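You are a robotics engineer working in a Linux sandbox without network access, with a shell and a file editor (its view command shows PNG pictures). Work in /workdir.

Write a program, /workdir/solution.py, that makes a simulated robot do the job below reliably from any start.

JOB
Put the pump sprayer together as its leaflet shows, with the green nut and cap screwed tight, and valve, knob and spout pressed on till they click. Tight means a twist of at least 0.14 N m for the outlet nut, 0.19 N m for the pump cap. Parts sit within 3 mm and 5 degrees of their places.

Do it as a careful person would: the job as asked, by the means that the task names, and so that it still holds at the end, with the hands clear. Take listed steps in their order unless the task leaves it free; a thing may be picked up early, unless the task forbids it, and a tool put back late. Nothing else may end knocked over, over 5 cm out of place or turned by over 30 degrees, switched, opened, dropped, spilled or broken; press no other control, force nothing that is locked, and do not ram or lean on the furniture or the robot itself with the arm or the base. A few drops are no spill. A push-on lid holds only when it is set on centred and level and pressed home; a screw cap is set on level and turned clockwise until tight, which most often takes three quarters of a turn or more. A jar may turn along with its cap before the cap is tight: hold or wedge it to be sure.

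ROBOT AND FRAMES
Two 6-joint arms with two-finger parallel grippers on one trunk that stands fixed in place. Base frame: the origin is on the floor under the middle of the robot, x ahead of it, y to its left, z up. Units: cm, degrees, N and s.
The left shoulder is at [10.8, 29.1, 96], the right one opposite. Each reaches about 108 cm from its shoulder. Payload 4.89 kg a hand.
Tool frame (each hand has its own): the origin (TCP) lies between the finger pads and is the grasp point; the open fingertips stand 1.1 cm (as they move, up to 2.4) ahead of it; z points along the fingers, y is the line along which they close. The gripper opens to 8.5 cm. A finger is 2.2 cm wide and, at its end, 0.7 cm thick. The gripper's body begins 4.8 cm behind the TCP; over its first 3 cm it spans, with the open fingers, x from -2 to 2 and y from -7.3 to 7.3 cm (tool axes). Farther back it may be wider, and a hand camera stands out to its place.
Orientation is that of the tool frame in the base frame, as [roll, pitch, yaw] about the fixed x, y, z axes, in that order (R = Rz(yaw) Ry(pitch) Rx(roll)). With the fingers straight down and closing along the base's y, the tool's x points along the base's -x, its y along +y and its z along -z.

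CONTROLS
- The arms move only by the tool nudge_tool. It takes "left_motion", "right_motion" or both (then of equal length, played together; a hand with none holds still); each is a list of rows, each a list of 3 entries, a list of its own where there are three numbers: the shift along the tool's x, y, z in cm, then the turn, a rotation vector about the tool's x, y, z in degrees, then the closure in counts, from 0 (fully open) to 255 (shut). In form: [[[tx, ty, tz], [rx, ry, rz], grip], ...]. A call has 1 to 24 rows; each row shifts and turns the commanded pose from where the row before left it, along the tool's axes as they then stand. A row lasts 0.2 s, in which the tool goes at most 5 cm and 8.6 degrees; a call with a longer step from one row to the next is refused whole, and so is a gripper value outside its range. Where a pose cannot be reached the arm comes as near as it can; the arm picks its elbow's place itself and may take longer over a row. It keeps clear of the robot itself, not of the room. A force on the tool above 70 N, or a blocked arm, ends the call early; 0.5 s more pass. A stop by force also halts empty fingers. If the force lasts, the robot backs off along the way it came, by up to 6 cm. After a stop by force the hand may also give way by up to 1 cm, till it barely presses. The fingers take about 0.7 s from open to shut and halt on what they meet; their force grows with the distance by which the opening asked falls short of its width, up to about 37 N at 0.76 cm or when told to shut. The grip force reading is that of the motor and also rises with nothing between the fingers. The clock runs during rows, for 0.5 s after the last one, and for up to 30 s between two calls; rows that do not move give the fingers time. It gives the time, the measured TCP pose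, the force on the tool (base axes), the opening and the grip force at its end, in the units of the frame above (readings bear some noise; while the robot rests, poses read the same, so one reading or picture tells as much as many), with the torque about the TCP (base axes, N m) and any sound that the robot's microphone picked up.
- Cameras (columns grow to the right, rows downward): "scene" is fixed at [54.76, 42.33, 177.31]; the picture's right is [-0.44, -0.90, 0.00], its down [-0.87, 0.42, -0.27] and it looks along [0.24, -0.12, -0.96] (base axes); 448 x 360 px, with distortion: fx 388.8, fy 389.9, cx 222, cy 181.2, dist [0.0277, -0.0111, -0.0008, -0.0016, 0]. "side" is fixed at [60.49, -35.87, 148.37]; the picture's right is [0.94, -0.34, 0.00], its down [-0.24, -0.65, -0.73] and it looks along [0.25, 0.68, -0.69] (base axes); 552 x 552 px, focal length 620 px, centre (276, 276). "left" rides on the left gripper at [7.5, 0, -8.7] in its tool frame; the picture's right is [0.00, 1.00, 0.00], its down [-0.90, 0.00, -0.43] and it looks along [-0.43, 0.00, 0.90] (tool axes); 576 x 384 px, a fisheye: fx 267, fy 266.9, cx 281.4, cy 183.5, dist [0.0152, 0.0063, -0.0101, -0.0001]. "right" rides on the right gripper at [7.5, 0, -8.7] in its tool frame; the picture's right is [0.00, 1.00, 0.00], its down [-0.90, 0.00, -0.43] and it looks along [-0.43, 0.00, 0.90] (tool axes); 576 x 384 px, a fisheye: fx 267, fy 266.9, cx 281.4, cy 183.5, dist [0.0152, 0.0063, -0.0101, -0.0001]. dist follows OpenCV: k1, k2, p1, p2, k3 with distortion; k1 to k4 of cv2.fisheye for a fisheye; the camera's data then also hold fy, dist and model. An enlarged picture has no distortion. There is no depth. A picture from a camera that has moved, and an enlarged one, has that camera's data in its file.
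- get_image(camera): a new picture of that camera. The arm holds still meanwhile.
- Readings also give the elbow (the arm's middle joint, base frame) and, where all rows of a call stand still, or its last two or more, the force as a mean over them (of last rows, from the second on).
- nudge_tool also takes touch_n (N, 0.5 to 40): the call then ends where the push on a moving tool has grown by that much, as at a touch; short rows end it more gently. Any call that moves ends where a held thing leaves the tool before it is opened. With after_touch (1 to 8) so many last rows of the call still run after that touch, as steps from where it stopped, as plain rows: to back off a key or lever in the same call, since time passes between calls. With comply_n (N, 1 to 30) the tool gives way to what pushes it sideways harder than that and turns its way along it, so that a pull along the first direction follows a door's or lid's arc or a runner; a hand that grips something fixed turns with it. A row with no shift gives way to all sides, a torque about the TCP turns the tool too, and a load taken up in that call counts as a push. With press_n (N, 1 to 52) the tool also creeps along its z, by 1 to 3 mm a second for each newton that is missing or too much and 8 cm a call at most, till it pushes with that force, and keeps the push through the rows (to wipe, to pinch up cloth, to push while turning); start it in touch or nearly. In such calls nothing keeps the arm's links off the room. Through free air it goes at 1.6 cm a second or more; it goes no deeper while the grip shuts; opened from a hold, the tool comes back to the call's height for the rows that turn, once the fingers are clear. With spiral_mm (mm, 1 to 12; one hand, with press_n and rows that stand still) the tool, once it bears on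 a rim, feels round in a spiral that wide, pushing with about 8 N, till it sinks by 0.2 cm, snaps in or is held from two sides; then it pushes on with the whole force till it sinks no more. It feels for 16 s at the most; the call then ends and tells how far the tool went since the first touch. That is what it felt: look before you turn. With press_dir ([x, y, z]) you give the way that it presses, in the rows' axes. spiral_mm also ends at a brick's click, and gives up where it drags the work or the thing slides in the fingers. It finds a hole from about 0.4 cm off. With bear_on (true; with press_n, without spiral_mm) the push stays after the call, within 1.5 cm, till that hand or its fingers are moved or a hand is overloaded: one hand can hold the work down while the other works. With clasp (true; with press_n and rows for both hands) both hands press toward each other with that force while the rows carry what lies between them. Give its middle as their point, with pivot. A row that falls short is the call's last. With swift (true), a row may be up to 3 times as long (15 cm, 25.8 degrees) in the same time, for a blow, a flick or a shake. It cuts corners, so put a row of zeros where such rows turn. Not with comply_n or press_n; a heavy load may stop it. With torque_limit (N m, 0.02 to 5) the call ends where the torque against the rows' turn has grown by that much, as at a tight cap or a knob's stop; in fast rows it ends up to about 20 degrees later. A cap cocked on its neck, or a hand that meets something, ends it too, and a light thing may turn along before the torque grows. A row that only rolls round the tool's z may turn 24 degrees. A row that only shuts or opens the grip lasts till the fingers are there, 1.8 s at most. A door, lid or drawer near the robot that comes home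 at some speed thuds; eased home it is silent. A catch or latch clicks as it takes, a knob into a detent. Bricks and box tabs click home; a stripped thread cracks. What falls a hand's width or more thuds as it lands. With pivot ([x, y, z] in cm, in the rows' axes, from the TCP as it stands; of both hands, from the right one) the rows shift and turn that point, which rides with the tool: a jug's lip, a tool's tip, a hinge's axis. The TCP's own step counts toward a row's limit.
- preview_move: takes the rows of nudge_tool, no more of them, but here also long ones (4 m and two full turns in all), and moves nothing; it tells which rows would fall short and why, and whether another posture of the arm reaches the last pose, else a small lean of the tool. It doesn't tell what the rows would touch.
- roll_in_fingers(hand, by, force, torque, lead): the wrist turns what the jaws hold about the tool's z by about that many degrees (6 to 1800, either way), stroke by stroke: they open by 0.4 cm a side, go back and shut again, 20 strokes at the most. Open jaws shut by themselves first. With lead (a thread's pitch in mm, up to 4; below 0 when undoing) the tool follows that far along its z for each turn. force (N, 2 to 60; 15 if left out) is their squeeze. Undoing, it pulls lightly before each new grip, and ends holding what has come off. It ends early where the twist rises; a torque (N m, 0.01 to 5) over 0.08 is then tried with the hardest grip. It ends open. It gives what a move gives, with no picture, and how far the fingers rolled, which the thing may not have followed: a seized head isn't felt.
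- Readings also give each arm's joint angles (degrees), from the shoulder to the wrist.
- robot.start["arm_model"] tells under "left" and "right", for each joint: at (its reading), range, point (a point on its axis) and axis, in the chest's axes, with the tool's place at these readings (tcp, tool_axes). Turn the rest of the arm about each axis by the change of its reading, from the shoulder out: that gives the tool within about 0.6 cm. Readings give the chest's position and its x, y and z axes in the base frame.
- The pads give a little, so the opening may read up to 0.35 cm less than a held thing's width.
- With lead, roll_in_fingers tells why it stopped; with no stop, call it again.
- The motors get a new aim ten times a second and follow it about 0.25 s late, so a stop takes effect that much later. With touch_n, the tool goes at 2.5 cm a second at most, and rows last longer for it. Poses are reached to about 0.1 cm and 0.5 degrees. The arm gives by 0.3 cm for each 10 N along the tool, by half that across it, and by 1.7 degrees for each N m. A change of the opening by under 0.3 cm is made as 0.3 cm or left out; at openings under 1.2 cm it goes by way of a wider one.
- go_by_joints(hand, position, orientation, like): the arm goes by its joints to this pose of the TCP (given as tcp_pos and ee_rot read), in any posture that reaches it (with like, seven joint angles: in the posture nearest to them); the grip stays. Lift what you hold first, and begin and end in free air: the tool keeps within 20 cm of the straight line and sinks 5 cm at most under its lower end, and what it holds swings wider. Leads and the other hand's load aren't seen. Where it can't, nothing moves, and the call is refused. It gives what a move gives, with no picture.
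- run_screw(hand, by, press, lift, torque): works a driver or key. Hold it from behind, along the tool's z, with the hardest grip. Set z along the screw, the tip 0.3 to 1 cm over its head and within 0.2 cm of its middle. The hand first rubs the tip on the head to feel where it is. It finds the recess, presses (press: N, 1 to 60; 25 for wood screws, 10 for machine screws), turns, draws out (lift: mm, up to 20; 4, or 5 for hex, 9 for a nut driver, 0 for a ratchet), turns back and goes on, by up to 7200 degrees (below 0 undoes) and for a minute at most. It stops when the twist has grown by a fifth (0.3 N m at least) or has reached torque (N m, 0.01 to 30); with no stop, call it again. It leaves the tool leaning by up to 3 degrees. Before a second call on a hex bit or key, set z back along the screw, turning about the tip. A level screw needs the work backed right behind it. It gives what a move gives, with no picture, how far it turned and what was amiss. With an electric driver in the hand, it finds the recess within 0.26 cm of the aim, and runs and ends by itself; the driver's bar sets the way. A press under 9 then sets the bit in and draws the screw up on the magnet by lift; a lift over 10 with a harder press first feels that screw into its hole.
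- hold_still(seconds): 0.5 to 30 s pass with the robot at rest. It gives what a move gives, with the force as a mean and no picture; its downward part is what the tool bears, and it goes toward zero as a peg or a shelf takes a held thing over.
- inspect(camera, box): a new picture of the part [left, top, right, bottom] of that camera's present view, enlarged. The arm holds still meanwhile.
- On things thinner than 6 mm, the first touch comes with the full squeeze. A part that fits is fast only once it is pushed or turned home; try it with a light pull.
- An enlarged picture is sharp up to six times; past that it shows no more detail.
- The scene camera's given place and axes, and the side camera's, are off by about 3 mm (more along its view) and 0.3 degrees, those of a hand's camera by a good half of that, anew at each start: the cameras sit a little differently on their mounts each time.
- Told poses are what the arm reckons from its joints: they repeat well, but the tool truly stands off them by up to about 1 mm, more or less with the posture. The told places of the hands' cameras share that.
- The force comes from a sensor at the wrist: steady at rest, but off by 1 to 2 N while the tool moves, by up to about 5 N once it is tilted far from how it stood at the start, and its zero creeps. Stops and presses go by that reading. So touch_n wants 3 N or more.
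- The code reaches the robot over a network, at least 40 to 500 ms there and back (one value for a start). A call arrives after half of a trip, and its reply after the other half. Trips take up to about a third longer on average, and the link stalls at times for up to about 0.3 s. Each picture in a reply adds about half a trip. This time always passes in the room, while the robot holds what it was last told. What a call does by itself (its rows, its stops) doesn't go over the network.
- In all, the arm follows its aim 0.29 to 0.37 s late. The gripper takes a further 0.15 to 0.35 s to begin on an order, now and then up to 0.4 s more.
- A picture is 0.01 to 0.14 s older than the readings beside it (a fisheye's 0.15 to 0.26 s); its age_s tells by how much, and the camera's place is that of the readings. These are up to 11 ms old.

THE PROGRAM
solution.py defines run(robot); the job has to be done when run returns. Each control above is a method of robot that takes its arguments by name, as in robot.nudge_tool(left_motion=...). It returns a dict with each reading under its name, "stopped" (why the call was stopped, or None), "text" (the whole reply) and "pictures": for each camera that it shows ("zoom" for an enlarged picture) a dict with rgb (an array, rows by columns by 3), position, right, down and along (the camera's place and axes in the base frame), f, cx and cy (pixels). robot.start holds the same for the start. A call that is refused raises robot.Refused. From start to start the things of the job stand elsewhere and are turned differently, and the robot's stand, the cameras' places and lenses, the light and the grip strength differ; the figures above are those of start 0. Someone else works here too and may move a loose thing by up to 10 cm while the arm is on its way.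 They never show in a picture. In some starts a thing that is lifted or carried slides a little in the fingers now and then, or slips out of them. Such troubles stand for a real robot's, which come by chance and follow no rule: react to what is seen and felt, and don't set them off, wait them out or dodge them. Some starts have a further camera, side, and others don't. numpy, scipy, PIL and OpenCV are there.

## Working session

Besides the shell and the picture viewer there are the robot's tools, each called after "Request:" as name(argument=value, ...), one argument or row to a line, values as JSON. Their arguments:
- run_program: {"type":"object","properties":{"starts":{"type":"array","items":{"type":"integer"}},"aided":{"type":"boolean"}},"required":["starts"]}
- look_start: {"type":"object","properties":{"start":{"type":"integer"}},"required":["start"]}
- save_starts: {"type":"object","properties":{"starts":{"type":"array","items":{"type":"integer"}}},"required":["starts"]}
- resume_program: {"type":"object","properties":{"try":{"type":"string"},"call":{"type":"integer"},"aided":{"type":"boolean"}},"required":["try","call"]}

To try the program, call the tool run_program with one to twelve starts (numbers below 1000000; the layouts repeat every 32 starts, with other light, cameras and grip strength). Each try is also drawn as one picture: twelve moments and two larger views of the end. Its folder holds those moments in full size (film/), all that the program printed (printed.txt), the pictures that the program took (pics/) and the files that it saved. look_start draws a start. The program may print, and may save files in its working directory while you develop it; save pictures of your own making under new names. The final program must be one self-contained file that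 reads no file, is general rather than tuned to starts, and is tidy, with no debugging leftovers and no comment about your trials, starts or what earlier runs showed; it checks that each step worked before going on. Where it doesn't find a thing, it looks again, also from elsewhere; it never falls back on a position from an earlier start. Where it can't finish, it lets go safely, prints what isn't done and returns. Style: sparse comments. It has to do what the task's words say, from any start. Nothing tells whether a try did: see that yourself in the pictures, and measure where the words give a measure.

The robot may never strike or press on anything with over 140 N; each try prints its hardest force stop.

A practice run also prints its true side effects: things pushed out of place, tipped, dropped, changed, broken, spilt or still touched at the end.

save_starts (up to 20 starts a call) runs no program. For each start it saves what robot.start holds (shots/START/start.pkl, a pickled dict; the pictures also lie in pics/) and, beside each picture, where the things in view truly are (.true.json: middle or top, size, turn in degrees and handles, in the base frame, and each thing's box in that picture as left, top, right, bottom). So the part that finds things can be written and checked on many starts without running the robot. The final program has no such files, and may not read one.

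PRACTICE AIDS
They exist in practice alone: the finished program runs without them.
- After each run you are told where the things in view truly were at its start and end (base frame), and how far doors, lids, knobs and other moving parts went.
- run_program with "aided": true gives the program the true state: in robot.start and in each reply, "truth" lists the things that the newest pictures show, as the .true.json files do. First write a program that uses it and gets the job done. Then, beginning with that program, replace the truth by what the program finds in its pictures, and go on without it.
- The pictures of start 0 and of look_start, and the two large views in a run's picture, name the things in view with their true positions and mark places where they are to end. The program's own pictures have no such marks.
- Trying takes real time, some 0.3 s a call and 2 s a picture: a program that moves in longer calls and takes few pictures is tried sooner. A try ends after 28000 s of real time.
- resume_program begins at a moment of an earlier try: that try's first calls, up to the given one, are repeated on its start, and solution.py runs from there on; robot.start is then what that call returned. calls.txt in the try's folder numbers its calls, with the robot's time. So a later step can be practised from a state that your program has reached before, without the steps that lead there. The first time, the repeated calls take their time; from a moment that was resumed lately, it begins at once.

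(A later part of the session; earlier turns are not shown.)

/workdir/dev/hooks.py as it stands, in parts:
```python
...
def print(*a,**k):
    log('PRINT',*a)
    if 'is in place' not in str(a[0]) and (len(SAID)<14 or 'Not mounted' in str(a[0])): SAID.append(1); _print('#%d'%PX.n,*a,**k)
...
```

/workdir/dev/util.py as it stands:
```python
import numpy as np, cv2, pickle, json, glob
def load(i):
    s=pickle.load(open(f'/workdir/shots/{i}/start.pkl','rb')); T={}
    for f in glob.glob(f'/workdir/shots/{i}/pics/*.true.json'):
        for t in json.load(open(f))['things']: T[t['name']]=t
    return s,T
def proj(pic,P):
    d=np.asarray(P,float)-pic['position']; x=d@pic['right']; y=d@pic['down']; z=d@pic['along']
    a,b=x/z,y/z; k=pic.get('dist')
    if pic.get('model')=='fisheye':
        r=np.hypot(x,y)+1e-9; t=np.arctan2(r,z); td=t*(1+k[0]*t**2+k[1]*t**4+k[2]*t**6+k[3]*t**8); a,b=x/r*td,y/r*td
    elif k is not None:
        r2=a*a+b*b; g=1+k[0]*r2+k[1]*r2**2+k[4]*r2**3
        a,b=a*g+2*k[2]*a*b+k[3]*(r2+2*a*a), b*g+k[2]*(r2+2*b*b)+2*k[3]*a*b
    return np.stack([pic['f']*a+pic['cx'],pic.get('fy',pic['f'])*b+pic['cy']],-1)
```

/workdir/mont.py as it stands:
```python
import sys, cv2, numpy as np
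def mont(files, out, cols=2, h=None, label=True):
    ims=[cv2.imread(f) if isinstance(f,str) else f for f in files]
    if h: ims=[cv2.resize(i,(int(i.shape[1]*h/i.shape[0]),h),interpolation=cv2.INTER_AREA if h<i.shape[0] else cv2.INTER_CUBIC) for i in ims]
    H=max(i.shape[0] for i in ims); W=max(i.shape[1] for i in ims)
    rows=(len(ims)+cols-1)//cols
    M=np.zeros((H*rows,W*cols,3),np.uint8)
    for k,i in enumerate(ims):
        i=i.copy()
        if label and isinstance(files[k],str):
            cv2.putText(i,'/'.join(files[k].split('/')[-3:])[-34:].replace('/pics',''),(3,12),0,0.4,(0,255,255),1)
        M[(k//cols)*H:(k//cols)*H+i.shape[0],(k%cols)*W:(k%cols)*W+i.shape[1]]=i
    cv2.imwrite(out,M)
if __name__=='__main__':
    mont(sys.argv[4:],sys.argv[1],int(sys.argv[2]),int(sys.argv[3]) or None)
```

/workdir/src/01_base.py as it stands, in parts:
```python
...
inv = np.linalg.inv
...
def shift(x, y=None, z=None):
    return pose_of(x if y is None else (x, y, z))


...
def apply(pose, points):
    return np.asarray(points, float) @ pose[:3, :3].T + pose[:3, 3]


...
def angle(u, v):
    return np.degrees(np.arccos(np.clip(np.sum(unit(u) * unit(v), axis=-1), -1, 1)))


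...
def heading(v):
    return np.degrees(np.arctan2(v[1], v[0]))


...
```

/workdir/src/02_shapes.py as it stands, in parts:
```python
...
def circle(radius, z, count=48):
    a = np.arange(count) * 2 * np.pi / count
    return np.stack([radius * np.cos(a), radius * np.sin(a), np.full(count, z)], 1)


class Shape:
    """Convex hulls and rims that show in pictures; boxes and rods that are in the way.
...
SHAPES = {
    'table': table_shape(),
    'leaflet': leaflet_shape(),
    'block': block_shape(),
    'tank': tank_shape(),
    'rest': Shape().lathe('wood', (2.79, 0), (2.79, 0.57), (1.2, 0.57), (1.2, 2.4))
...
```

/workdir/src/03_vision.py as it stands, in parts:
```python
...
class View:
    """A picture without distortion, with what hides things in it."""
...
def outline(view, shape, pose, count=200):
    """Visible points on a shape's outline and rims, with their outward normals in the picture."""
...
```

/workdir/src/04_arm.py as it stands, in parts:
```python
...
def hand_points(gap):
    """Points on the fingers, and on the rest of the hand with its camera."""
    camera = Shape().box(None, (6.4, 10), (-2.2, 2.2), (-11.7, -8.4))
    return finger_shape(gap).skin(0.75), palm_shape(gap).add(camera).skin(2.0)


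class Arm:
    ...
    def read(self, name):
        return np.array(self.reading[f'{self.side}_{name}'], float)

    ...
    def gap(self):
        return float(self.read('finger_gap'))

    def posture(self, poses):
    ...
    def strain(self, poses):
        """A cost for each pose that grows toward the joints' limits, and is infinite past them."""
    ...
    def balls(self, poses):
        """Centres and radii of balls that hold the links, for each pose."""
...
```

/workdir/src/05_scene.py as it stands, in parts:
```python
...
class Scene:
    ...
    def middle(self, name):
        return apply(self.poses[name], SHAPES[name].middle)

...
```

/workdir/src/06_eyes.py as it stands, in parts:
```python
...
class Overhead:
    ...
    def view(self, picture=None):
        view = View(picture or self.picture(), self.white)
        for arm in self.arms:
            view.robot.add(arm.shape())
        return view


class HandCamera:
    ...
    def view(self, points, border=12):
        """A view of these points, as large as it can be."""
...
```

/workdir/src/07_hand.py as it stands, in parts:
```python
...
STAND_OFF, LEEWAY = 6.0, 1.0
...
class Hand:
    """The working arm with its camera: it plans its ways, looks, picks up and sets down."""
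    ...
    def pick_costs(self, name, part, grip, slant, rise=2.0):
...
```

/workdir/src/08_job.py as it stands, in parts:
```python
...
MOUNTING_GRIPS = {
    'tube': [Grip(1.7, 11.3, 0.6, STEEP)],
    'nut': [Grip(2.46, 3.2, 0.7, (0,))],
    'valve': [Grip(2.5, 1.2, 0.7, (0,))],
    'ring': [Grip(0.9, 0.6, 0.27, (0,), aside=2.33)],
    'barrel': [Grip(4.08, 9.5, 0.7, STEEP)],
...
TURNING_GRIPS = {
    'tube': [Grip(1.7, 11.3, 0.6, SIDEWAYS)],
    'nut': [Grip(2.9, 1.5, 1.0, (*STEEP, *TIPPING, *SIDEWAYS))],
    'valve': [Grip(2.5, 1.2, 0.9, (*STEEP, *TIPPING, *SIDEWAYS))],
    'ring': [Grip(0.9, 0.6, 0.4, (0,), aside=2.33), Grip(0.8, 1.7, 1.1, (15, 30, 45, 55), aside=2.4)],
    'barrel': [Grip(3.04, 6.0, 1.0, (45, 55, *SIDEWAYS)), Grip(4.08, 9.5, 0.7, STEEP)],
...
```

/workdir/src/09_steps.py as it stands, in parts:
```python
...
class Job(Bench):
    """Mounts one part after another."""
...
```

View /workdir/tmp/m.png

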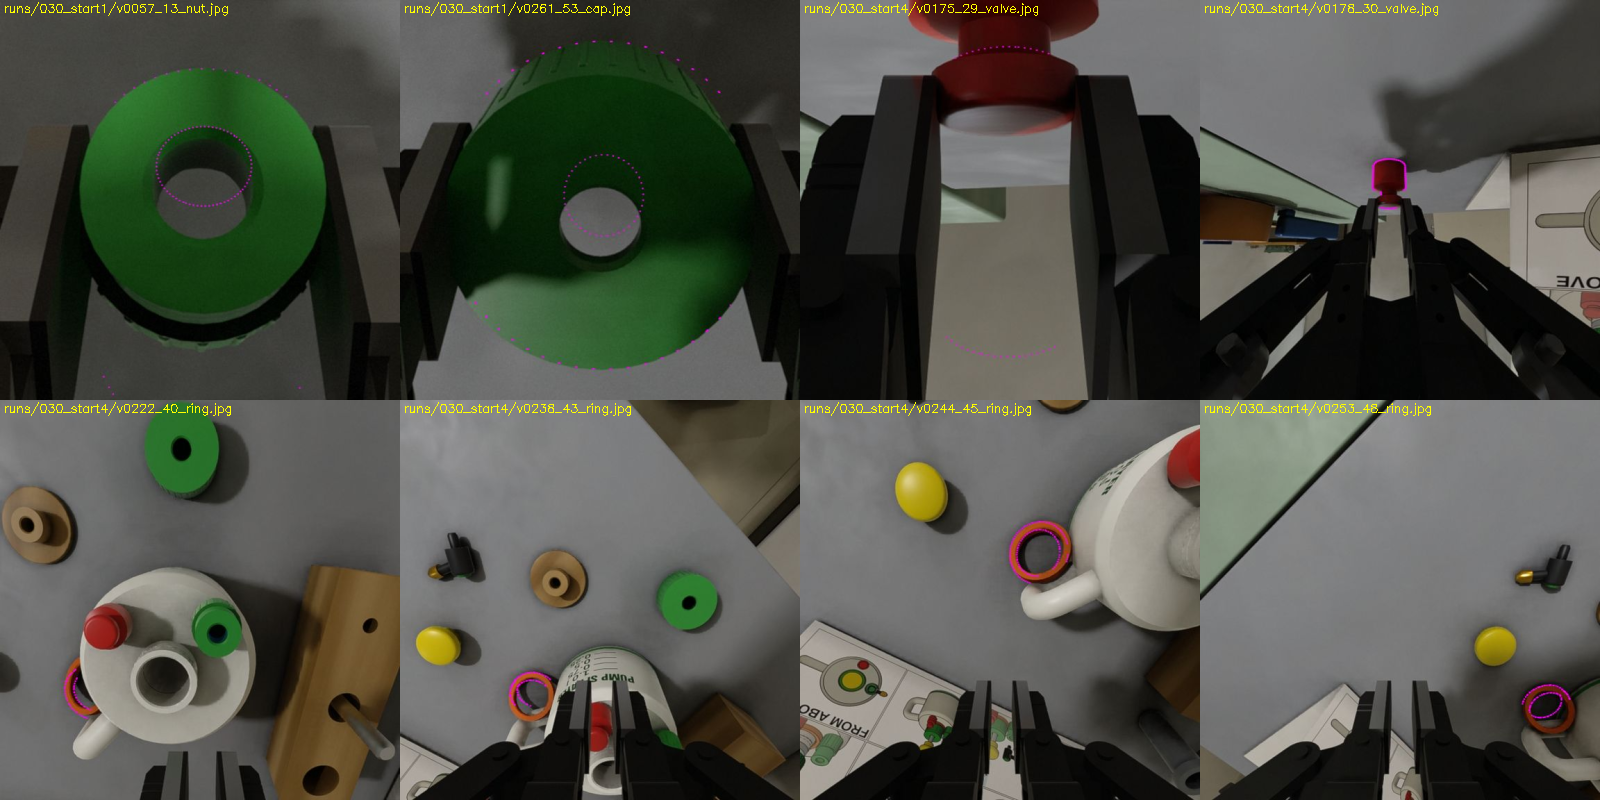

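```bash
cd /workdir; for d in runs/030_start*; do echo $d $(ls -l --time-style=+%T -t $d/*.jpg | tail -1 | awk '{print $6}') $(ls -l --time-style=+%T -t $d/*.jpg | head -1 | awk '{print $6}') $(du -sh $d|cut -f1); done; df -h /workdir | tail -1; sed -n '/^#13[5-9]/,/^#157/p' runs/030_start9/log.txt | cut -c1-170 | head -30; grep "^#25[0-9]\|^#26[0-5]" runs/030_start9/log.txt | cut -c1-170; sed -n '/^#39[0-9]/,/^#408/p' runs/030_start9/log.txt | cut -c1-170 | head -30; grep -n "^17[0-7]\|^21[4-7]" runs/030_start4/calls.txt | cut -c1-200
```

```text
runs/030_start1 06:02:48 06:42:50 107M
runs/030_start2 06:02:50 06:42:26 77M
runs/030_start4 06:02:48 06:12:30 38M
runs/030_start9 06:02:56 06:28:25 74M
/dev/vda        252G  2.4G   79G   3% /
#135 t273 wind 33 F [-1. -2. 11.] T 0.06 tips 13.21 gap 2.31
   #136 t274 nudge_tool: row 2 (left hand): the torque grew by the amount asked  
#136 t274 wind 2 F [-0. -0.  2.] T -0.03 tips 13.20 gap 2.31
#142 t285   fit v0142_22_tank 0.60 d [-1.51 -0.83 -0.  ] r [ 0.   0.  12.8]
#145 t289   fit v0145_23_tank 0.52 d [0.23 0.55 0.  ] r [ 0.   0.  11.9]
#145 t289 PRINT FIND tank
#147 t292   SEARCH 4.0s v0147_24_tank 0.80 d [0. 0. 0.] r [0. 0. 0.]
#147 t292 found [77.24 31.63 78.5 ] [ 0. -0.  1.] truth@147 [77.3, 31.6, 78.5] tilt 0 yaw -70.0 cpu 4.0
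#150 t300   fit v0150_25_tank 0.83 d [ 0.02 -0.02 -0.  ] r [-0.   0.   0.1]
#154 t308 press 27 [-5.9  0.  27.4] tips 13.21
#155 t310 wind 5 F [-6. -0. 28.] T 0.20 tips 13.20 gap 2.31
#156 t311 wind 5 F [-3.  1. 24.] T 0.25 tips 13.22 gap 2.31
#156 t311 PRINT tighten 300 27 0.00 -> 10 0.25
#161 t317   fit v0161_26_tank 0.81 d [-0.12 -0.07 -0.  ] r [-0.   0.  -1.5]
#161 t317   VERIFY v0161_27_nut 0.84 d [0. 0. 0.] r [ 0.2  0.  -0. ]
#161 t317 done nut cpu 10 truth@161 [74.8, 38.7, 84.7] tilt 0 yaw 37.0 truth@161 [77.2, 31.5, 78.5] tilt 0 yaw -72.0
#161 t317 saved nut
#161 t317 PRINT The nut is in place.
#161 t317 plan valve 4.2 up tilt 45 roll -119 cpu 0.7
#165 t326   fit v0165_28_valve 0.85 d [ 0.24  0.44 -0.  ] r [ 0.  -0.  -0.2]
#165 t326 plan valve 3.73 up tilt 35 roll -111 cpu 0.7
#168 t331   fit v0168_29_valve 0.88 d [ 0.   -0.05  0.01] r [0.1 0.  0. ]
#168 t331 plan valve 3.68 up tilt 35 roll -111 cpu 0.7
#168 t331 take valve [59.63 26.77 73.25] tilt 90 truth@168 [59.6, 26.7, 73.2] tilt 90 yaw -89.0
#172 t340 took valve 2.48 2.5 22.6 [-1.3  0.9 -0.1]
#176 t350   fit v0176_30_valve 0.93 d [-0.07  0.03  0.04] r [ 0.1 -0.3  0.1]
#176 t350   fit v0176_31_valve 0.93 d [-0.07  0.03  0.04] r [ 0.1 -0.3  0.1]
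#177 t352 lower from [ 12.33 -20.12   2.31] truth@177 [61.0, 16.3, 76.0] tilt 0 yaw -75.0
   #178 t354 nudge_tool: row 7 (left hand): touch  
#178 t354 lowered to [ 12.32 -20.14  -0.05] [-1.9  1.   1.7]
#252 t488   fit v0252_53_tank 0.73 d [ 0.1   0.09 -0.  ] r [ 0.  -0.  -0.3]
#252 t488   VERIFY v0252_54_barrel 0.94 d [ 0.   -0.   -0.03] r [-0.1  0.  -0. ]
#252 t488 done barrel cpu 2 truth@252 [76.3, 34.3, 80.9] tilt 0 yaw -138.0 truth@252 [77.2, 31.5, 78.5] tilt 0 yaw -72.0
#252 t488 saved barrel
#252 t488 PRINT The barrel is in place.
#252 t488 plan plunger 1.46 mount tilt 30 roll -63 cpu 0.2
#256 t495   fit v0256_55_plunger 0.51 d [ 0.12 -0.44  0.  ] r [ 0.   0.1 -5. ]
#256 t495 PRINT FIND plunger
#258 t497   SEARCH 1.0s v0258_56_block 0.78 d [0. 0. 0.] r [0. 0. 0.]
#258 t497   fit v0258_57_plunger 0.64 d [-0.11 -0.68 -0.  ] r [ 0.  -0.   5.6]
#258 t497 found [69.04 52.64 80.05] [-0. -0.  1.] truth@258 [69.2, 53.3, 80.0] tilt 0 yaw -73.0 cpu 1.3
#258 t497 plan plunger 1.42 mount tilt 30 roll -70 cpu 0.2
#261 t502   fit v0261_58_plunger 0.83 d [0.15 0.64 0.  ] r [ 0.   0.1 11.9]
#261 t502 plan plunger 1.46 mount tilt 30 roll -66 cpu 0.2
#261 t502 take plunger [69.19 53.29 80.05] tilt 0 truth@261 [69.2, 53.3, 80.0] tilt 0 yaw -73.0
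#265 t511 took plunger 1.21 1.2 18.9 [-1.1  0.8  0. ]
#393 t751   fit v0393_75_tank 0.67 d [ 0.09  0.05 -0.  ] r [0.  0.  1.2]
#397 t761 press 16 [-3.   0.5 15.5] tips 13.14
#398 t762 wind 5 F [-2. -2. 14.] T 0.15 tips 13.08 gap 5.08
#399 t763 wind 5 F [-1. -1. 14.] T 0.20 tips 13.03 gap 5.03
#400 t765 wind 5 F [-2. -1. 16.] T 0.23 tips 13.03 gap 5.03
#401 t766 wind 5 F [ 1. -0. 14.] T 0.25 tips 13.03 gap 5.03
#402 t767 wind 5 F [ 1. -1. 16.] T 0.28 tips 13.02 gap 5.03
#402 t767 PRINT tighten 25 16 0.00 -> 25 0.28
#407 t774   fit v0407_76_tank 0.74 d [-0.51 -0.05  0.  ] r [ 0.   0.  -9.4]
#407 t774   VERIFY v0407_77_cap 0.64 d [ 0.01 -0.    0.01] r [-0.1  0.1 -0.1]
#407 t774 done cap cpu 8 truth@407 [76.4, 34.5, 84.9] tilt 0 yaw 121.0 truth@407 [76.8, 31.5, 78.5] tilt 0 yaw -82.0
#407 t774 saved cap
#407 t774 PRINT The cap is in place.
#407 t774 plan knob 0.44 mount tilt 0 roll 51 cpu 0.0
#411 t781   fit v0411_78_knob 0.79 d [ 0.29  0.32 -0.04] r [0.1 0.1 5. ]
#411 t781 plan knob 0.43 mount tilt 0 roll 46 cpu 0.0
#411 t781 take knob [78.55 17.64 73.46] tilt 0 truth@411 [78.6, 17.6, 73.5] tilt 0 yaw 165.0
#415 t789 took knob 4.17 4.18 23.2 [ 0.2  0.  -0.2]
#418 t794   fit v0418_79_knob 0.90 d [-0.08  0.02  0.06] r [-0.  -0.6  0. ]
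#418 t794   fit v0418_80_knob 0.91 d [-0.07  0.01  0.05] r [-0.  -0.5 -0. ]
#418 t794   fit v0418_81_tank 0.75 d [-0.04  0.   -0.  ] r [ 0.   0.  -0.1]
#421 t799 lower from [ 0.01  0.04 18.93] truth@421 [76.4, 34.5, 92.5] tilt 1 yaw -178.0
   #422 t801 nudge_tool: row 5 (left hand): touch  
#422 t801 lowered to [ 0.05  0.1  17.12] [0.1 0.  2. ]
#423 t804 press 14 [ 0.2 -0.4 12.8] tips 18.37
   #424 t806 nudge_tool:  snap 
#424 t806 press 21 [-0.9 -1.  20.3] tips 18.25
#429 t812   fit v0429_82_tank 0.75 d [-0.01  0.01 -0.  ] r [-0.  0. -0.]
#429 t812   VERIFY v0429_83_knob 0.83 d [-0.01 -0.02 -0.07] r [ 0.1 -0.1 -0.3]
#429 t812 done knob cpu 2 truth@429 [76.4, 34.5, 90.6] tilt 0 yaw -178.0 truth@429 [76.8, 31.5, 78.5] tilt 0 yaw -82.0
170:170 295.8 s nudge_tool
171:171 297.0 s nudge_tool
172:172 302.7 s nudge_tool
173:173 304.1 s nudge_tool
174:174 305.2 s hold_still
175:175 305.3 s inspect
176:176 306.7 s nudge_tool
177:177 307.8 s hold_still
214:214 360.5 s nudge_tool
215:215 361.7 s nudge_tool
216:216 364.6 s nudge_tool
217:217 365.7 s hold_still
```

```bash
cd /workdir; sed -n '/^#12[0-9]/,/^#137/p' runs/030_start9/log.txt | cut -c1-120 | head -30; grep -h "wind" runs/030_start1/log.txt | tail -8| cut -c1-120; grep -h "wind" runs/030_start4/log.txt | tail -6| cut -c1-120;  sed -n '/^#28[0-9]/,/^#393/p' runs/030_start9/log.txt | grep "wind\|torque\|tank"| cut -c1-120 | tail -22
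```

```text
#120 t242 wind 33 F [-3.  0. 11.] T 0.03 tips 13.32 gap 2.48
#121 t244 wind 3 F [-3. -0. 10.] T 0.03 tips 13.32 gap 2.48
#128 t259   fit v0128_21_tank 0.84 d [-0.02 -0.   -0.  ] r [ 0.   0.  -0.2]
#132 t268 wind 33 F [-3.  0. 11.] T 0.03 tips 13.26 gap 2.31
#133 t269 wind 33 F [ 0.  1. 10.] T 0.02 tips 13.24 gap 2.31
#134 t271 wind 33 F [ 1.  1. 11.] T 0.08 tips 13.20 gap 2.31
#135 t273 wind 33 F [-1. -2. 11.] T 0.06 tips 13.21 gap 2.31
   #136 t274 nudge_tool: row 2 (left hand): the torque grew by the amount asked  
#136 t274 wind 2 F [-0. -0.  2.] T -0.03 tips 13.20 gap 2.31
#142 t285   fit v0142_22_tank 0.60 d [-1.51 -0.83 -0.  ] r [ 0.   0.  12.8]
#145 t289   fit v0145_23_tank 0.52 d [0.23 0.55 0.  ] r [ 0.   0.  11.9]
#145 t289 PRINT FIND tank
#147 t292   SEARCH 4.0s v0147_24_tank 0.80 d [0. 0. 0.] r [0. 0. 0.]
#147 t292 found [77.24 31.63 78.5 ] [ 0. -0.  1.] truth@147 [77.3, 31.6, 78.5] tilt 0 yaw -70.0 cpu 4.0
#150 t300   fit v0150_25_tank 0.83 d [ 0.02 -0.02 -0.  ] r [-0.   0.   0.1]
#154 t308 press 27 [-5.9  0.  27.4] tips 13.21
#155 t310 wind 5 F [-6. -0. 28.] T 0.20 tips 13.20 gap 2.31
#156 t311 wind 5 F [-3.  1. 24.] T 0.25 tips 13.22 gap 2.31
#156 t311 PRINT tighten 300 27 0.00 -> 10 0.25
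#161 t317   fit v0161_26_tank 0.81 d [-0.12 -0.07 -0.  ] r [-0.   0.  -1.5]
#161 t317   VERIFY v0161_27_nut 0.84 d [0. 0. 0.] r [ 0.2  0.  -0. ]
#161 t317 done nut cpu 10 truth@161 [74.8, 38.7, 84.7] tilt 0 yaw 37.0 truth@161 [77.2, 31.5, 78.5] tilt 0 yaw -72.0
#161 t317 saved nut
#161 t317 PRINT The nut is in place.
#161 t317 plan valve 4.2 up tilt 45 roll -119 cpu 0.7
#165 t326   fit v0165_28_valve 0.85 d [ 0.24  0.44 -0.  ] r [ 0.  -0.  -0.2]
#165 t326 plan valve 3.73 up tilt 35 roll -111 cpu 0.7
#168 t331   fit v0168_29_valve 0.88 d [ 0.   -0.05  0.01] r [0.1 0.  0. ]
#168 t331 plan valve 3.68 up tilt 35 roll -111 cpu 0.7
#168 t331 take valve [59.63 26.77 73.25] tilt 90 truth@168 [59.6, 26.7, 73.2] tilt 90 yaw -89.0
#139 t234 wind 33 F [-1.  0. 11.] T 0.01 tips 13.32 gap 2.44
#140 t234 wind 3 F [-1.  0. 11.] T 0.03 tips 13.32 gap 2.44
#151 t254 wind 33 F [0. 1. 9.] T 0.02 tips 13.28 gap 2.48
#152 t256 wind 33 F [-0.  0. 10.] T 0.03 tips 13.25 gap 2.48
#153 t257 wind 33 F [-1.  0. 10.] T 0.02 tips 13.23 gap 2.48
#154 t258 wind 13 F [0. 0. 1.] T -0.02 tips 13.18 gap 2.44
#165 t274 wind 5 F [ 0.  2. 27.] T 0.22 tips 13.03 gap 2.31
#166 t275 wind 5 F [ 1.  1. 27.] T 0.26 tips 13.02 gap 2.31
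#129 t224 wind 33 F [-3. -0. 11.] T 0.05 tips 13.33 gap 2.31
#130 t226 wind 33 F [-3.  0. 10.] T 0.04 tips 13.31 gap 2.31
#131 t227 wind 33 F [-2.  0. 11.] T 0.08 tips 13.28 gap 2.31
#132 t228 wind 9 F [1. 0. 1.] T -0.02 tips 13.27 gap 2.31
#143 t244 wind 5 F [-4. -1. 27.] T 0.22 tips 12.97 gap 2.49
#144 t246 wind 5 F [-4. -1. 27.] T 0.26 tips 12.96 gap 2.49
#336 t645 wind 33 F [-2.  1.  9.] T 0.04 tips 14.28 gap 5.17
#337 t647 wind 33 F [-3.  1. 11.] T 0.06 tips 14.25 gap 5.17
#338 t648 wind 16 F [-2.  1. 11.] T 0.05 tips 14.23 gap 5.17
#344 t660   fit v0344_71_tank 0.72 d [ 0.09  0.05 -0.  ] r [ 0.   0.  -0.8]
#348 t670 wind 33 F [-2.  0. 11.] T 0.02 tips 14.17 gap 5.03
#349 t672 wind 33 F [-3.  1. 11.] T 0.04 tips 14.14 gap 5.03
#350 t674 wind 33 F [-2.  0. 11.] T 0.04 tips 14.10 gap 5.03
#351 t676 wind 16 F [-3.  0. 11.] T 0.03 tips 14.08 gap 5.03
#357 t686   fit v0357_72_tank 0.72 d [ 0.01  0.   -0.  ] r [0. 0. 0.]
#361 t694 wind 33 F [-3.  0. 11.] T 0.05 tips 14.14 gap 5.17
#362 t696 wind 33 F [-2.  1.  9.] T 0.05 tips 14.10 gap 5.17
#363 t698 wind 33 F [-3.  1. 11.] T 0.04 tips 14.10 gap 5.17
#364 t700 wind 11 F [-2.  1.  9.] T 0.04 tips 14.08 gap 5.17
#370 t710   fit v0370_73_tank 0.72 d [-0.    0.02 -0.  ] r [ 0.   0.  -0.1]
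#374 t719 wind 33 F [-3.  0. 11.] T 0.03 tips 13.94 gap 5.2
#375 t721 wind 33 F [-3.  0. 10.] T 0.04 tips 13.90 gap 5.2
#376 t723 wind 33 F [-2.  0. 10.] T 0.05 tips 13.85 gap 5.2
#377 t725 wind 11 F [-2.  0. 11.] T 0.03 tips 13.83 gap 5.2
#383 t734   fit v0383_74_tank 0.70 d [-0.03 -0.03  0.  ] r [ 0.   0.  -0.3]
   #387 t744 nudge_tool: row 4 (left hand): the torque grew by the amount asked  
#387 t744 wind 31 F [0. 1. 2.] T -0.07 tips 13.82 gap 5.08
#393 t751   fit v0393_75_tank 0.67 d [ 0.09  0.05 -0.  ] r [0.  0.  1.2]
```

```bash
cd /workdir; cat > dev/lib.py <<'EOF'
import glob,sys,pickle,json,os
sys.path[:0]=['/workdir','/workdir/dev']
for f in sorted(glob.glob('/workdir/src/*.py'))+['/workdir/dev/dbg.py']: exec(compile(open(f).read(),f,'exec'))
from mont import mont
from util import load
np.set_printoptions(precision=2,suppress=True,linewidth=160)
def offline(path):
    st=pickle.load(open(path,'rb'))
    class RB: pass
    rb=RB(); rb.start=dict(st['start'],pictures={k:dict(f=f,cx=cx,cy=cy,rgb=np.zeros(sh,np.uint8)) for k,(f,cx,cy,sh) in st['lens'].items()})
    for s,(aim,c,*_) in zip(('left','right'),st['arms']):
        rb.start.update({s+'_tcp_pos':aim[:3,3],s+'_ee_rot':Rotation.from_matrix(aim[:3,:3]).as_euler('xyz',degrees=True),s+'_finger_gap':8.5*(1-c/255)})
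    j=Job(rb); j.scene.__dict__.update(st['scene'])
    for a,v in zip(j.arms,st['arms']): a.first_heading=v[2]
    j.hand=h=Hand(rb,j.arms[st['side']=='right'],j.scene); h.held,h.hold,h.width=st['held']
    return j,h,j.scene
def unflat(d):
    s=Shape(); s.__dict__.update(d); s.members=[(unflat(m),a) for m,a in d['members']]; return s
def shot(path):
    d,name,shape,*args,pose=pickle.load(open(path,'rb'))
    v=View.__new__(View); v.__dict__.update(d); v.rgb=cv2.imdecode(d['rgb'],1).astype(np.float32); v.robot,v.things=unflat(d['robot']),unflat(d['things'])
    return v,name,unflat(shape),args,pose
def draw(view, items):
    im=np.clip(view.rgb[...,::-1],0,255).astype(np.uint8).copy()
    for shape,pose in items:
        if pose is None: continue
        for p in outline(view,shape,pose,160).pixels:
            cv2.circle(im,(int(p[0]*16),int(p[1]*16)),9,(255,0,255),-1,cv2.LINE_AA,4)
    return im
EOF
cat dev/dbg.py; ls runs/030_start1/pics | sed -n 8,14p; ls runs/030_start1/film; python3 mont.py tmp/m.png 2 700 shots/1/pics/*scene.png shots/2/pics/*scene.png
```

```text
def draw(view, items, scale=1):
    im=np.clip(view.rgb[...,::-1],0,255).astype(np.uint8)
    im=cv2.resize(im,None,fx=scale,fy=scale,interpolation=cv2.INTER_CUBIC) if scale!=1 else im.copy()
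    for shape,pose in items:
        if pose is None: continue
        for p in outline(view,shape,pose,300).pixels:
            p=(p+.5)*scale-.5
            cv2.circle(im,(int(p[0]*16),int(p[1]*16)),9 if im.shape[0]<900 else 24,(255,0,255),-1,cv2.LINE_AA,4)
    return im
000_side.png
003_zoom.json
003_zoom.png
004_zoom.json
004_zoom.png
005_zoom.json
005_zoom.png
00_0s.png
01_76s.png
02_118s.png
03_192s.png
04_265s.png
05_406s.png
06_571s.png
07_828s.png
08_967s.png
09_1190s.png
10_1390s.png
11_1700s.png
```

View /workdir/tmp/m.png

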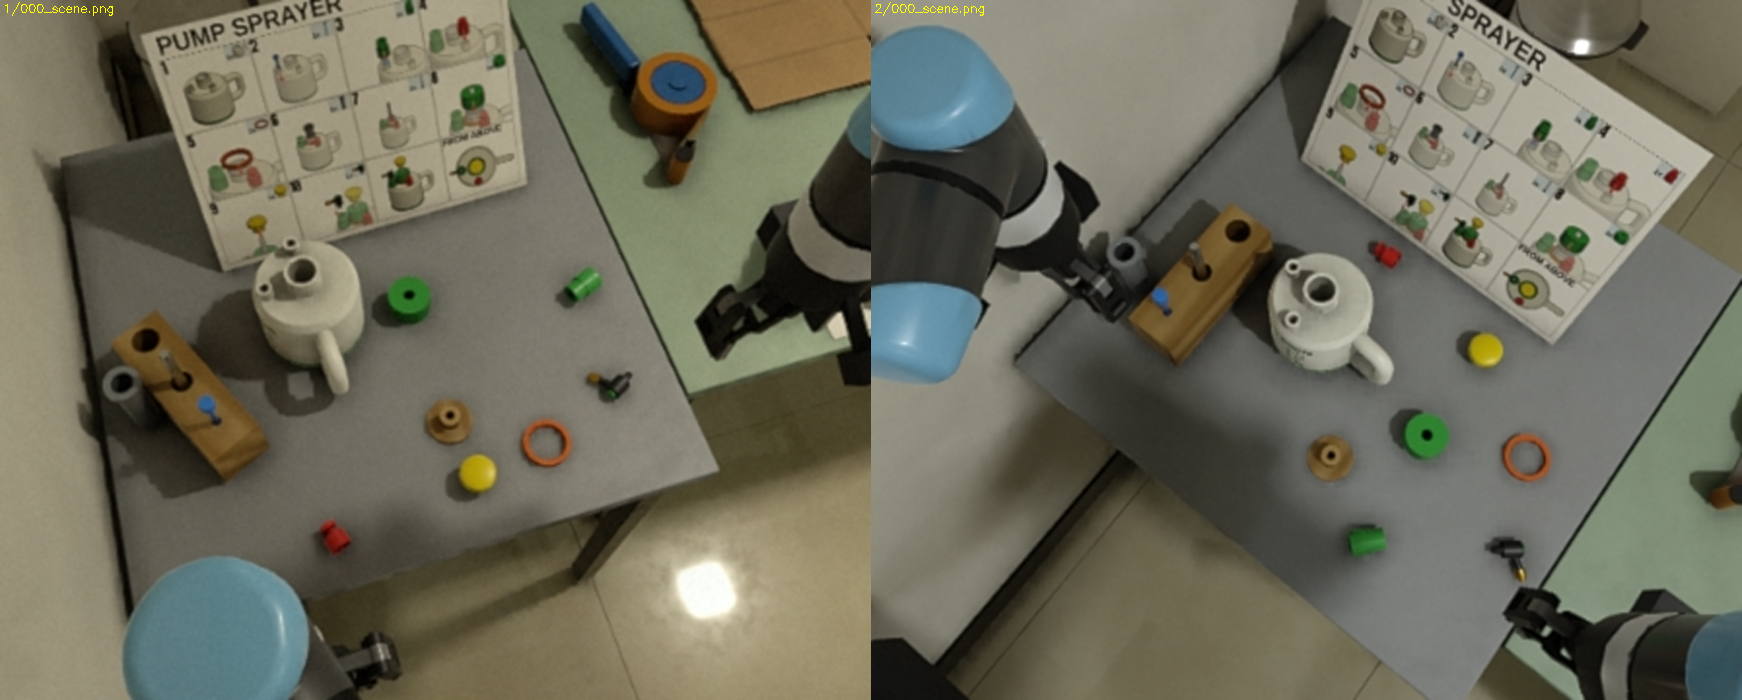

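```bash
cd /workdir; cat > tmp/a1.py <<'EOF'
exec(open('/workdir/dev/lib.py').read())
def why(h,tools,gap,name,rise=2.5,top=8):
    sc=h.scene; out=[]
    for t in tools:
        worst=[]
        for lab,st in (('at',t),('back',t@shift(0,0,-STAND_OFF)),('up',shift(0,0,rise)@t)):
            f,p=(apply(st,q) for q in hand_points(round(gap,1))); b,r=h.arm.balls(st)
            for o in sc.poses:
                if o==name: continue
                g=lambda pts:SHAPES[o].gap(apply(inv(sc.poses[o]),pts))
                if o!='table': worst.append((g(f).min()-.1,lab,o,'finger'))
                worst.append((g(p).min()-.5,lab,o,'palm')); worst.append(((g(b[0])-r).min()-.8,lab,o,'arm%d'%(g(b[0])-r).argmin()))
        w=sorted(worst)[0]; out.append((round(w[0],1),*w[1:],'tilt %.0f az %.0f roll %.0f'%(angle(t[:3,2],-Z),heading(t[:3,2]),h.arm.posture(t).roll[0]),'strain %.1f'%h.arm.strain(t)[0]))
    for o in sorted(out,reverse=True)[:top]: print('  ',*o)
if __name__=='__main__':
  for path,name in (('runs/030_start1/state_ring.pkl','barrel'),('runs/030_start2/state_nut.pkl','valve')):
    j,h,sc=offline(path); print(name,sc.middle(name),apply(inv(sc.poses['table']),sc.middle(name)),apply(inv(sc.poses['leaflet']),sc.middle(name)))
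    for g in MOUNTING_GRIPS[name]+TURNING_GRIPS[name]:
        tools=np.concatenate([h.pick_costs(name,sc.poses[name],g,s)[0] for s in {*g.slants,*np.negative(g.slants)}])
        print(g[:4],len(tools)); why(h,tools,g.width+LEEWAY,name,top=6)
EOF
python3 tmp/a1.py
```

```text
barrel [78.91 53.6  76.95] [-7.11 28.42  4.95] [-16.48  34.13   4.95]
(4.08, 9.5, 0.7, (0, 15, 30, 45)) 168
   -0.1 at table arm8 tilt 30 az 91 roll 100 strain 0.1
   -0.1 at table arm8 tilt 30 az 91 roll -80 strain 0.0
   -0.4 at table arm8 tilt 30 az 76 roll 117 strain 0.3
   -0.4 at table arm8 tilt 30 az 76 roll -63 strain 0.0
   -0.5 up plunger palm tilt 45 az 121 roll 57 strain 0.0
   -0.5 up plunger palm tilt 45 az 121 roll -123 strain 0.4
(3.04, 6.0, 1.0, (45, 55, 90, 75, 105, 60, 120, 45, 135)) 96
   -0.9 up plunger palm tilt 45 az 106 roll 75 strain 0.0
   -0.9 up plunger palm tilt 45 az 106 roll -105 strain 0.2
   -1.0 up plunger palm tilt 45 az 121 roll 57 strain 0.0
   -1.0 up plunger palm tilt 45 az 121 roll -123 strain 0.4
   -1.0 at block finger tilt 45 az 136 roll 42 strain 0.0
   -1.0 at block finger tilt 45 az 136 roll -138 strain 0.5
(4.08, 9.5, 0.7, (0, 15, 30, 45)) 168
   -0.1 at table arm8 tilt 30 az 91 roll 100 strain 0.1
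   -0.1 at table arm8 tilt 30 az 91 roll -80 strain 0.0
   -0.4 at table arm8 tilt 30 az 76 roll 117 strain 0.3
   -0.4 at table arm8 tilt 30 az 76 roll -63 strain 0.0
   -0.5 up plunger palm tilt 45 az 121 roll 57 strain 0.0
   -0.5 up plunger palm tilt 45 az 121 roll -123 strain 0.4
valve [87.27 39.45 73.25] [7.01 4.53 1.25] [-5.28  2.8   1.25]
(2.5, 1.2, 0.7, (0,)) 0
(2.5, 1.2, 0.9, (0, 15, 30, 45, 45, 35, 55, 90, 75, 105, 60, 120, 45, 135)) 54
   -0.1 up tank palm tilt 45 az 88 roll 85 strain 0.1
   -0.6 at leaflet palm tilt 21 az 132 roll 94 strain 0.1
   -0.6 at leaflet palm tilt 21 az 132 roll -86 strain 0.1
   -0.6 at leaflet palm tilt 15 az 178 roll 99 strain 0.2
   -0.6 at leaflet palm tilt 15 az 178 roll -81 strain 0.1
   -0.6 at knob palm tilt 45 az 88 roll -95 strain 0.1
```

```bash
cd /workdir; d=runs/030_start9; sed -n '/^#532/,$p' $d/log.txt | cut -c1-170 | grep -v plan | tail -22; python3 mont.py tmp/m.png 4 400 $d/v0441_85*.jpg $d/v0468_97*.jpg $d/v0471_99*.jpg $d/v0256_55*.jpg $(ls $d/v05[3-9]*.jpg | tail -5 | sed 3d)
```

```text
#532 t1006   fit v0532_30_spout 0.86 d [ 0.14  0.06 -0.  ] r [-0.   0.   7.5]
#532 t1006 take spout [68.32 23.47 75.04] tilt 0 truth@532 [68.3, 23.5, 75.1] tilt 0 yaw 143.0
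#536 t1014 took spout 2.07 2.08 29.3 [ 0.3  0.2 -0.4]
#539 t1022   fit v0539_31_spout 0.36 d [ 0.02 -0.02  0.01] r [0.4 0.7 0.4]
#539 t1022   fit v0539_32_spout 0.35 d [ 0.02 -0.02  0.  ] r [0.4 0.6 0.3]
#539 t1022   fit v0539_33_tank 0.75 d [ 0.04  0.02 -0.  ] r [0.  0.  0.2]
#542 t1028 lower from [-4.63 -0.02 15.09] truth@542 [75.8, 40.4, 89.2] tilt 1 yaw -90.0
   #543 t1030 nudge_tool: row 5 (left hand): touch  
#543 t1030 lowered to [-4.61 -0.02 13.39] [-0.2 -0.3  2.3]
#544 t1032 press 14 [-2.3 -0.1 14.8] tips 15.02
   #545 t1034 nudge_tool:  snap 
#545 t1034 press 21 [-4.2  0.  21. ] tips 14.95
#550 t1041   fit v0550_34_tank 0.64 d [-0.05  0.04 -0.  ] r [0.  0.  0.3]
#550 t1041   VERIFY v0550_35_spout 0.63 d [ 0.   -0.   -0.19] r [0.1 0.  0.4]
#550 t1041 done spout cpu 19 truth@550 [75.8, 40.4, 87.4] tilt 0 yaw -90.0 truth@550 [76.8, 31.5, 78.5] tilt 0 yaw -82.0
#550 t1041 saved spout
#550 t1041 PRINT The spout is in place.
#550 t1041 free_hand None
```

View /workdir/tmp/m.png

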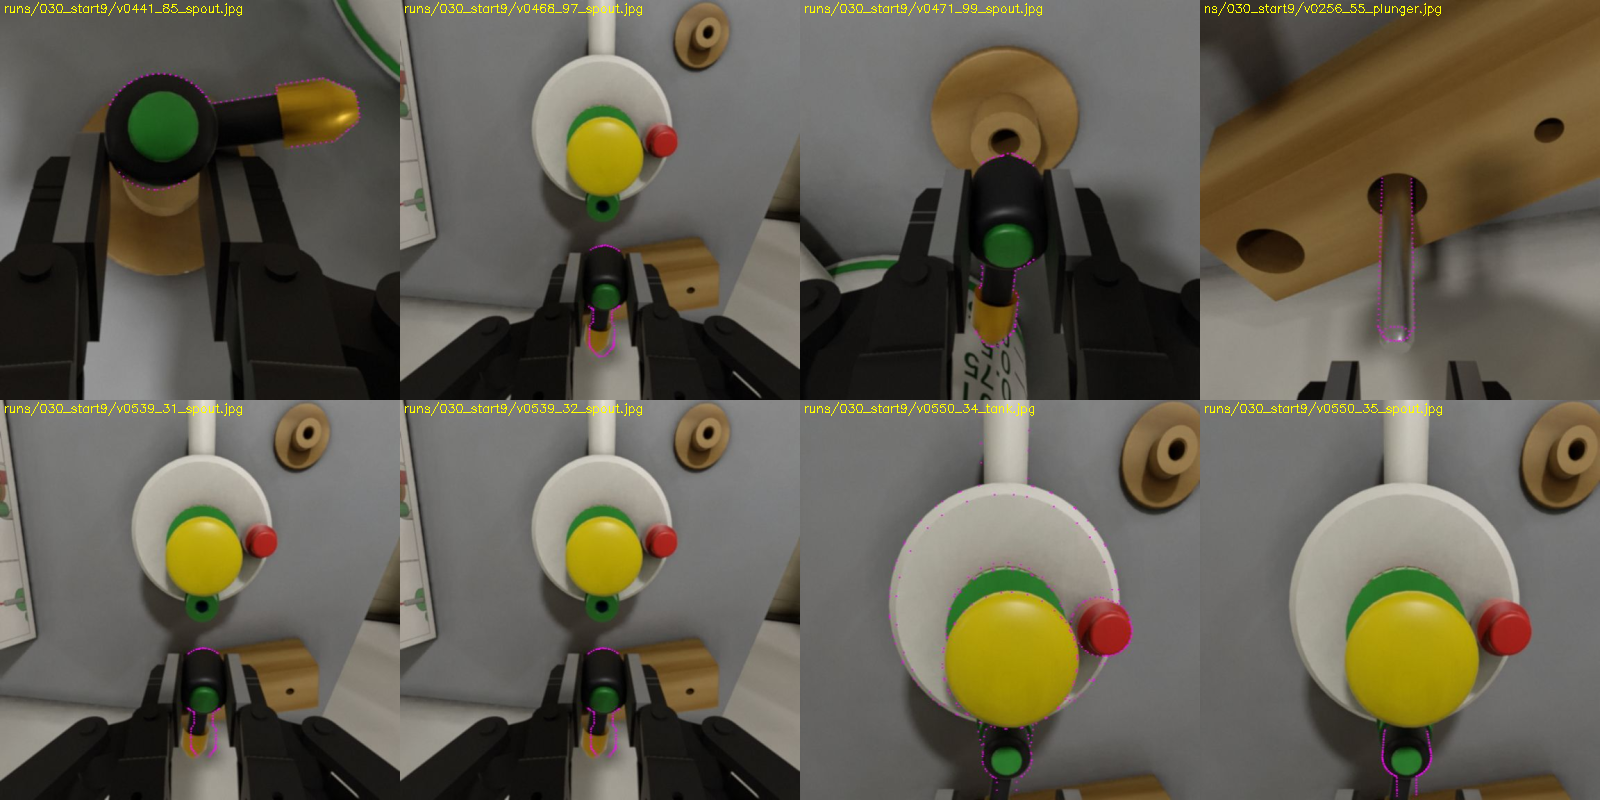

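```bash
cd /workdir; d=runs/030_start9; python3 mont.py tmp/m.png 4 450 $d/v0461_96*.jpg $d/v0532_30*.jpg $d/v0483_12*.jpg $d/v0433*.jpg; grep "^#46[1-5]\|^#53[2-6]" $d/log.txt | cut -c1-150; sed -n '529,537p' $d/calls.txt
```

```text
#461 t874   fit v0461_96_spout 0.82 d [-0.06  0.19 -0.02] r [ 0.1 -0.   7.2]
#461 t874 plan spout 2.83 mount tilt 0 roll -37 cpu 0.0
#461 t874 take spout [68.36 25.04 75.03] tilt 0 truth@461 [68.4, 25.0, 75.1] tilt 0 yaw -148.0
#465 t883 took spout 2.07 2.08 29.1 [ 0.3  0.1 -0.1]
#532 t1006   fit v0532_30_spout 0.86 d [ 0.14  0.06 -0.  ] r [-0.   0.   7.5]
#532 t1006 plan spout 3.07 mount tilt 0 roll 33 cpu 0.0
#532 t1006 take spout [68.32 23.47 75.04] tilt 0 truth@532 [68.3, 23.5, 75.1] tilt 0 yaw 143.0
#536 t1014 took spout 2.07 2.08 29.3 [ 0.3  0.2 -0.4]
529 1000.4 s nudge_tool
530 1004.1 s nudge_tool
531 1005.6 s hold_still
532 1006.0 s inspect
533 1007.7 s nudge_tool
534 1010.2 s nudge_tool
535 1012.6 s nudge_tool
536 1014.1 s nudge_tool
537 1020.0 s nudge_tool
```

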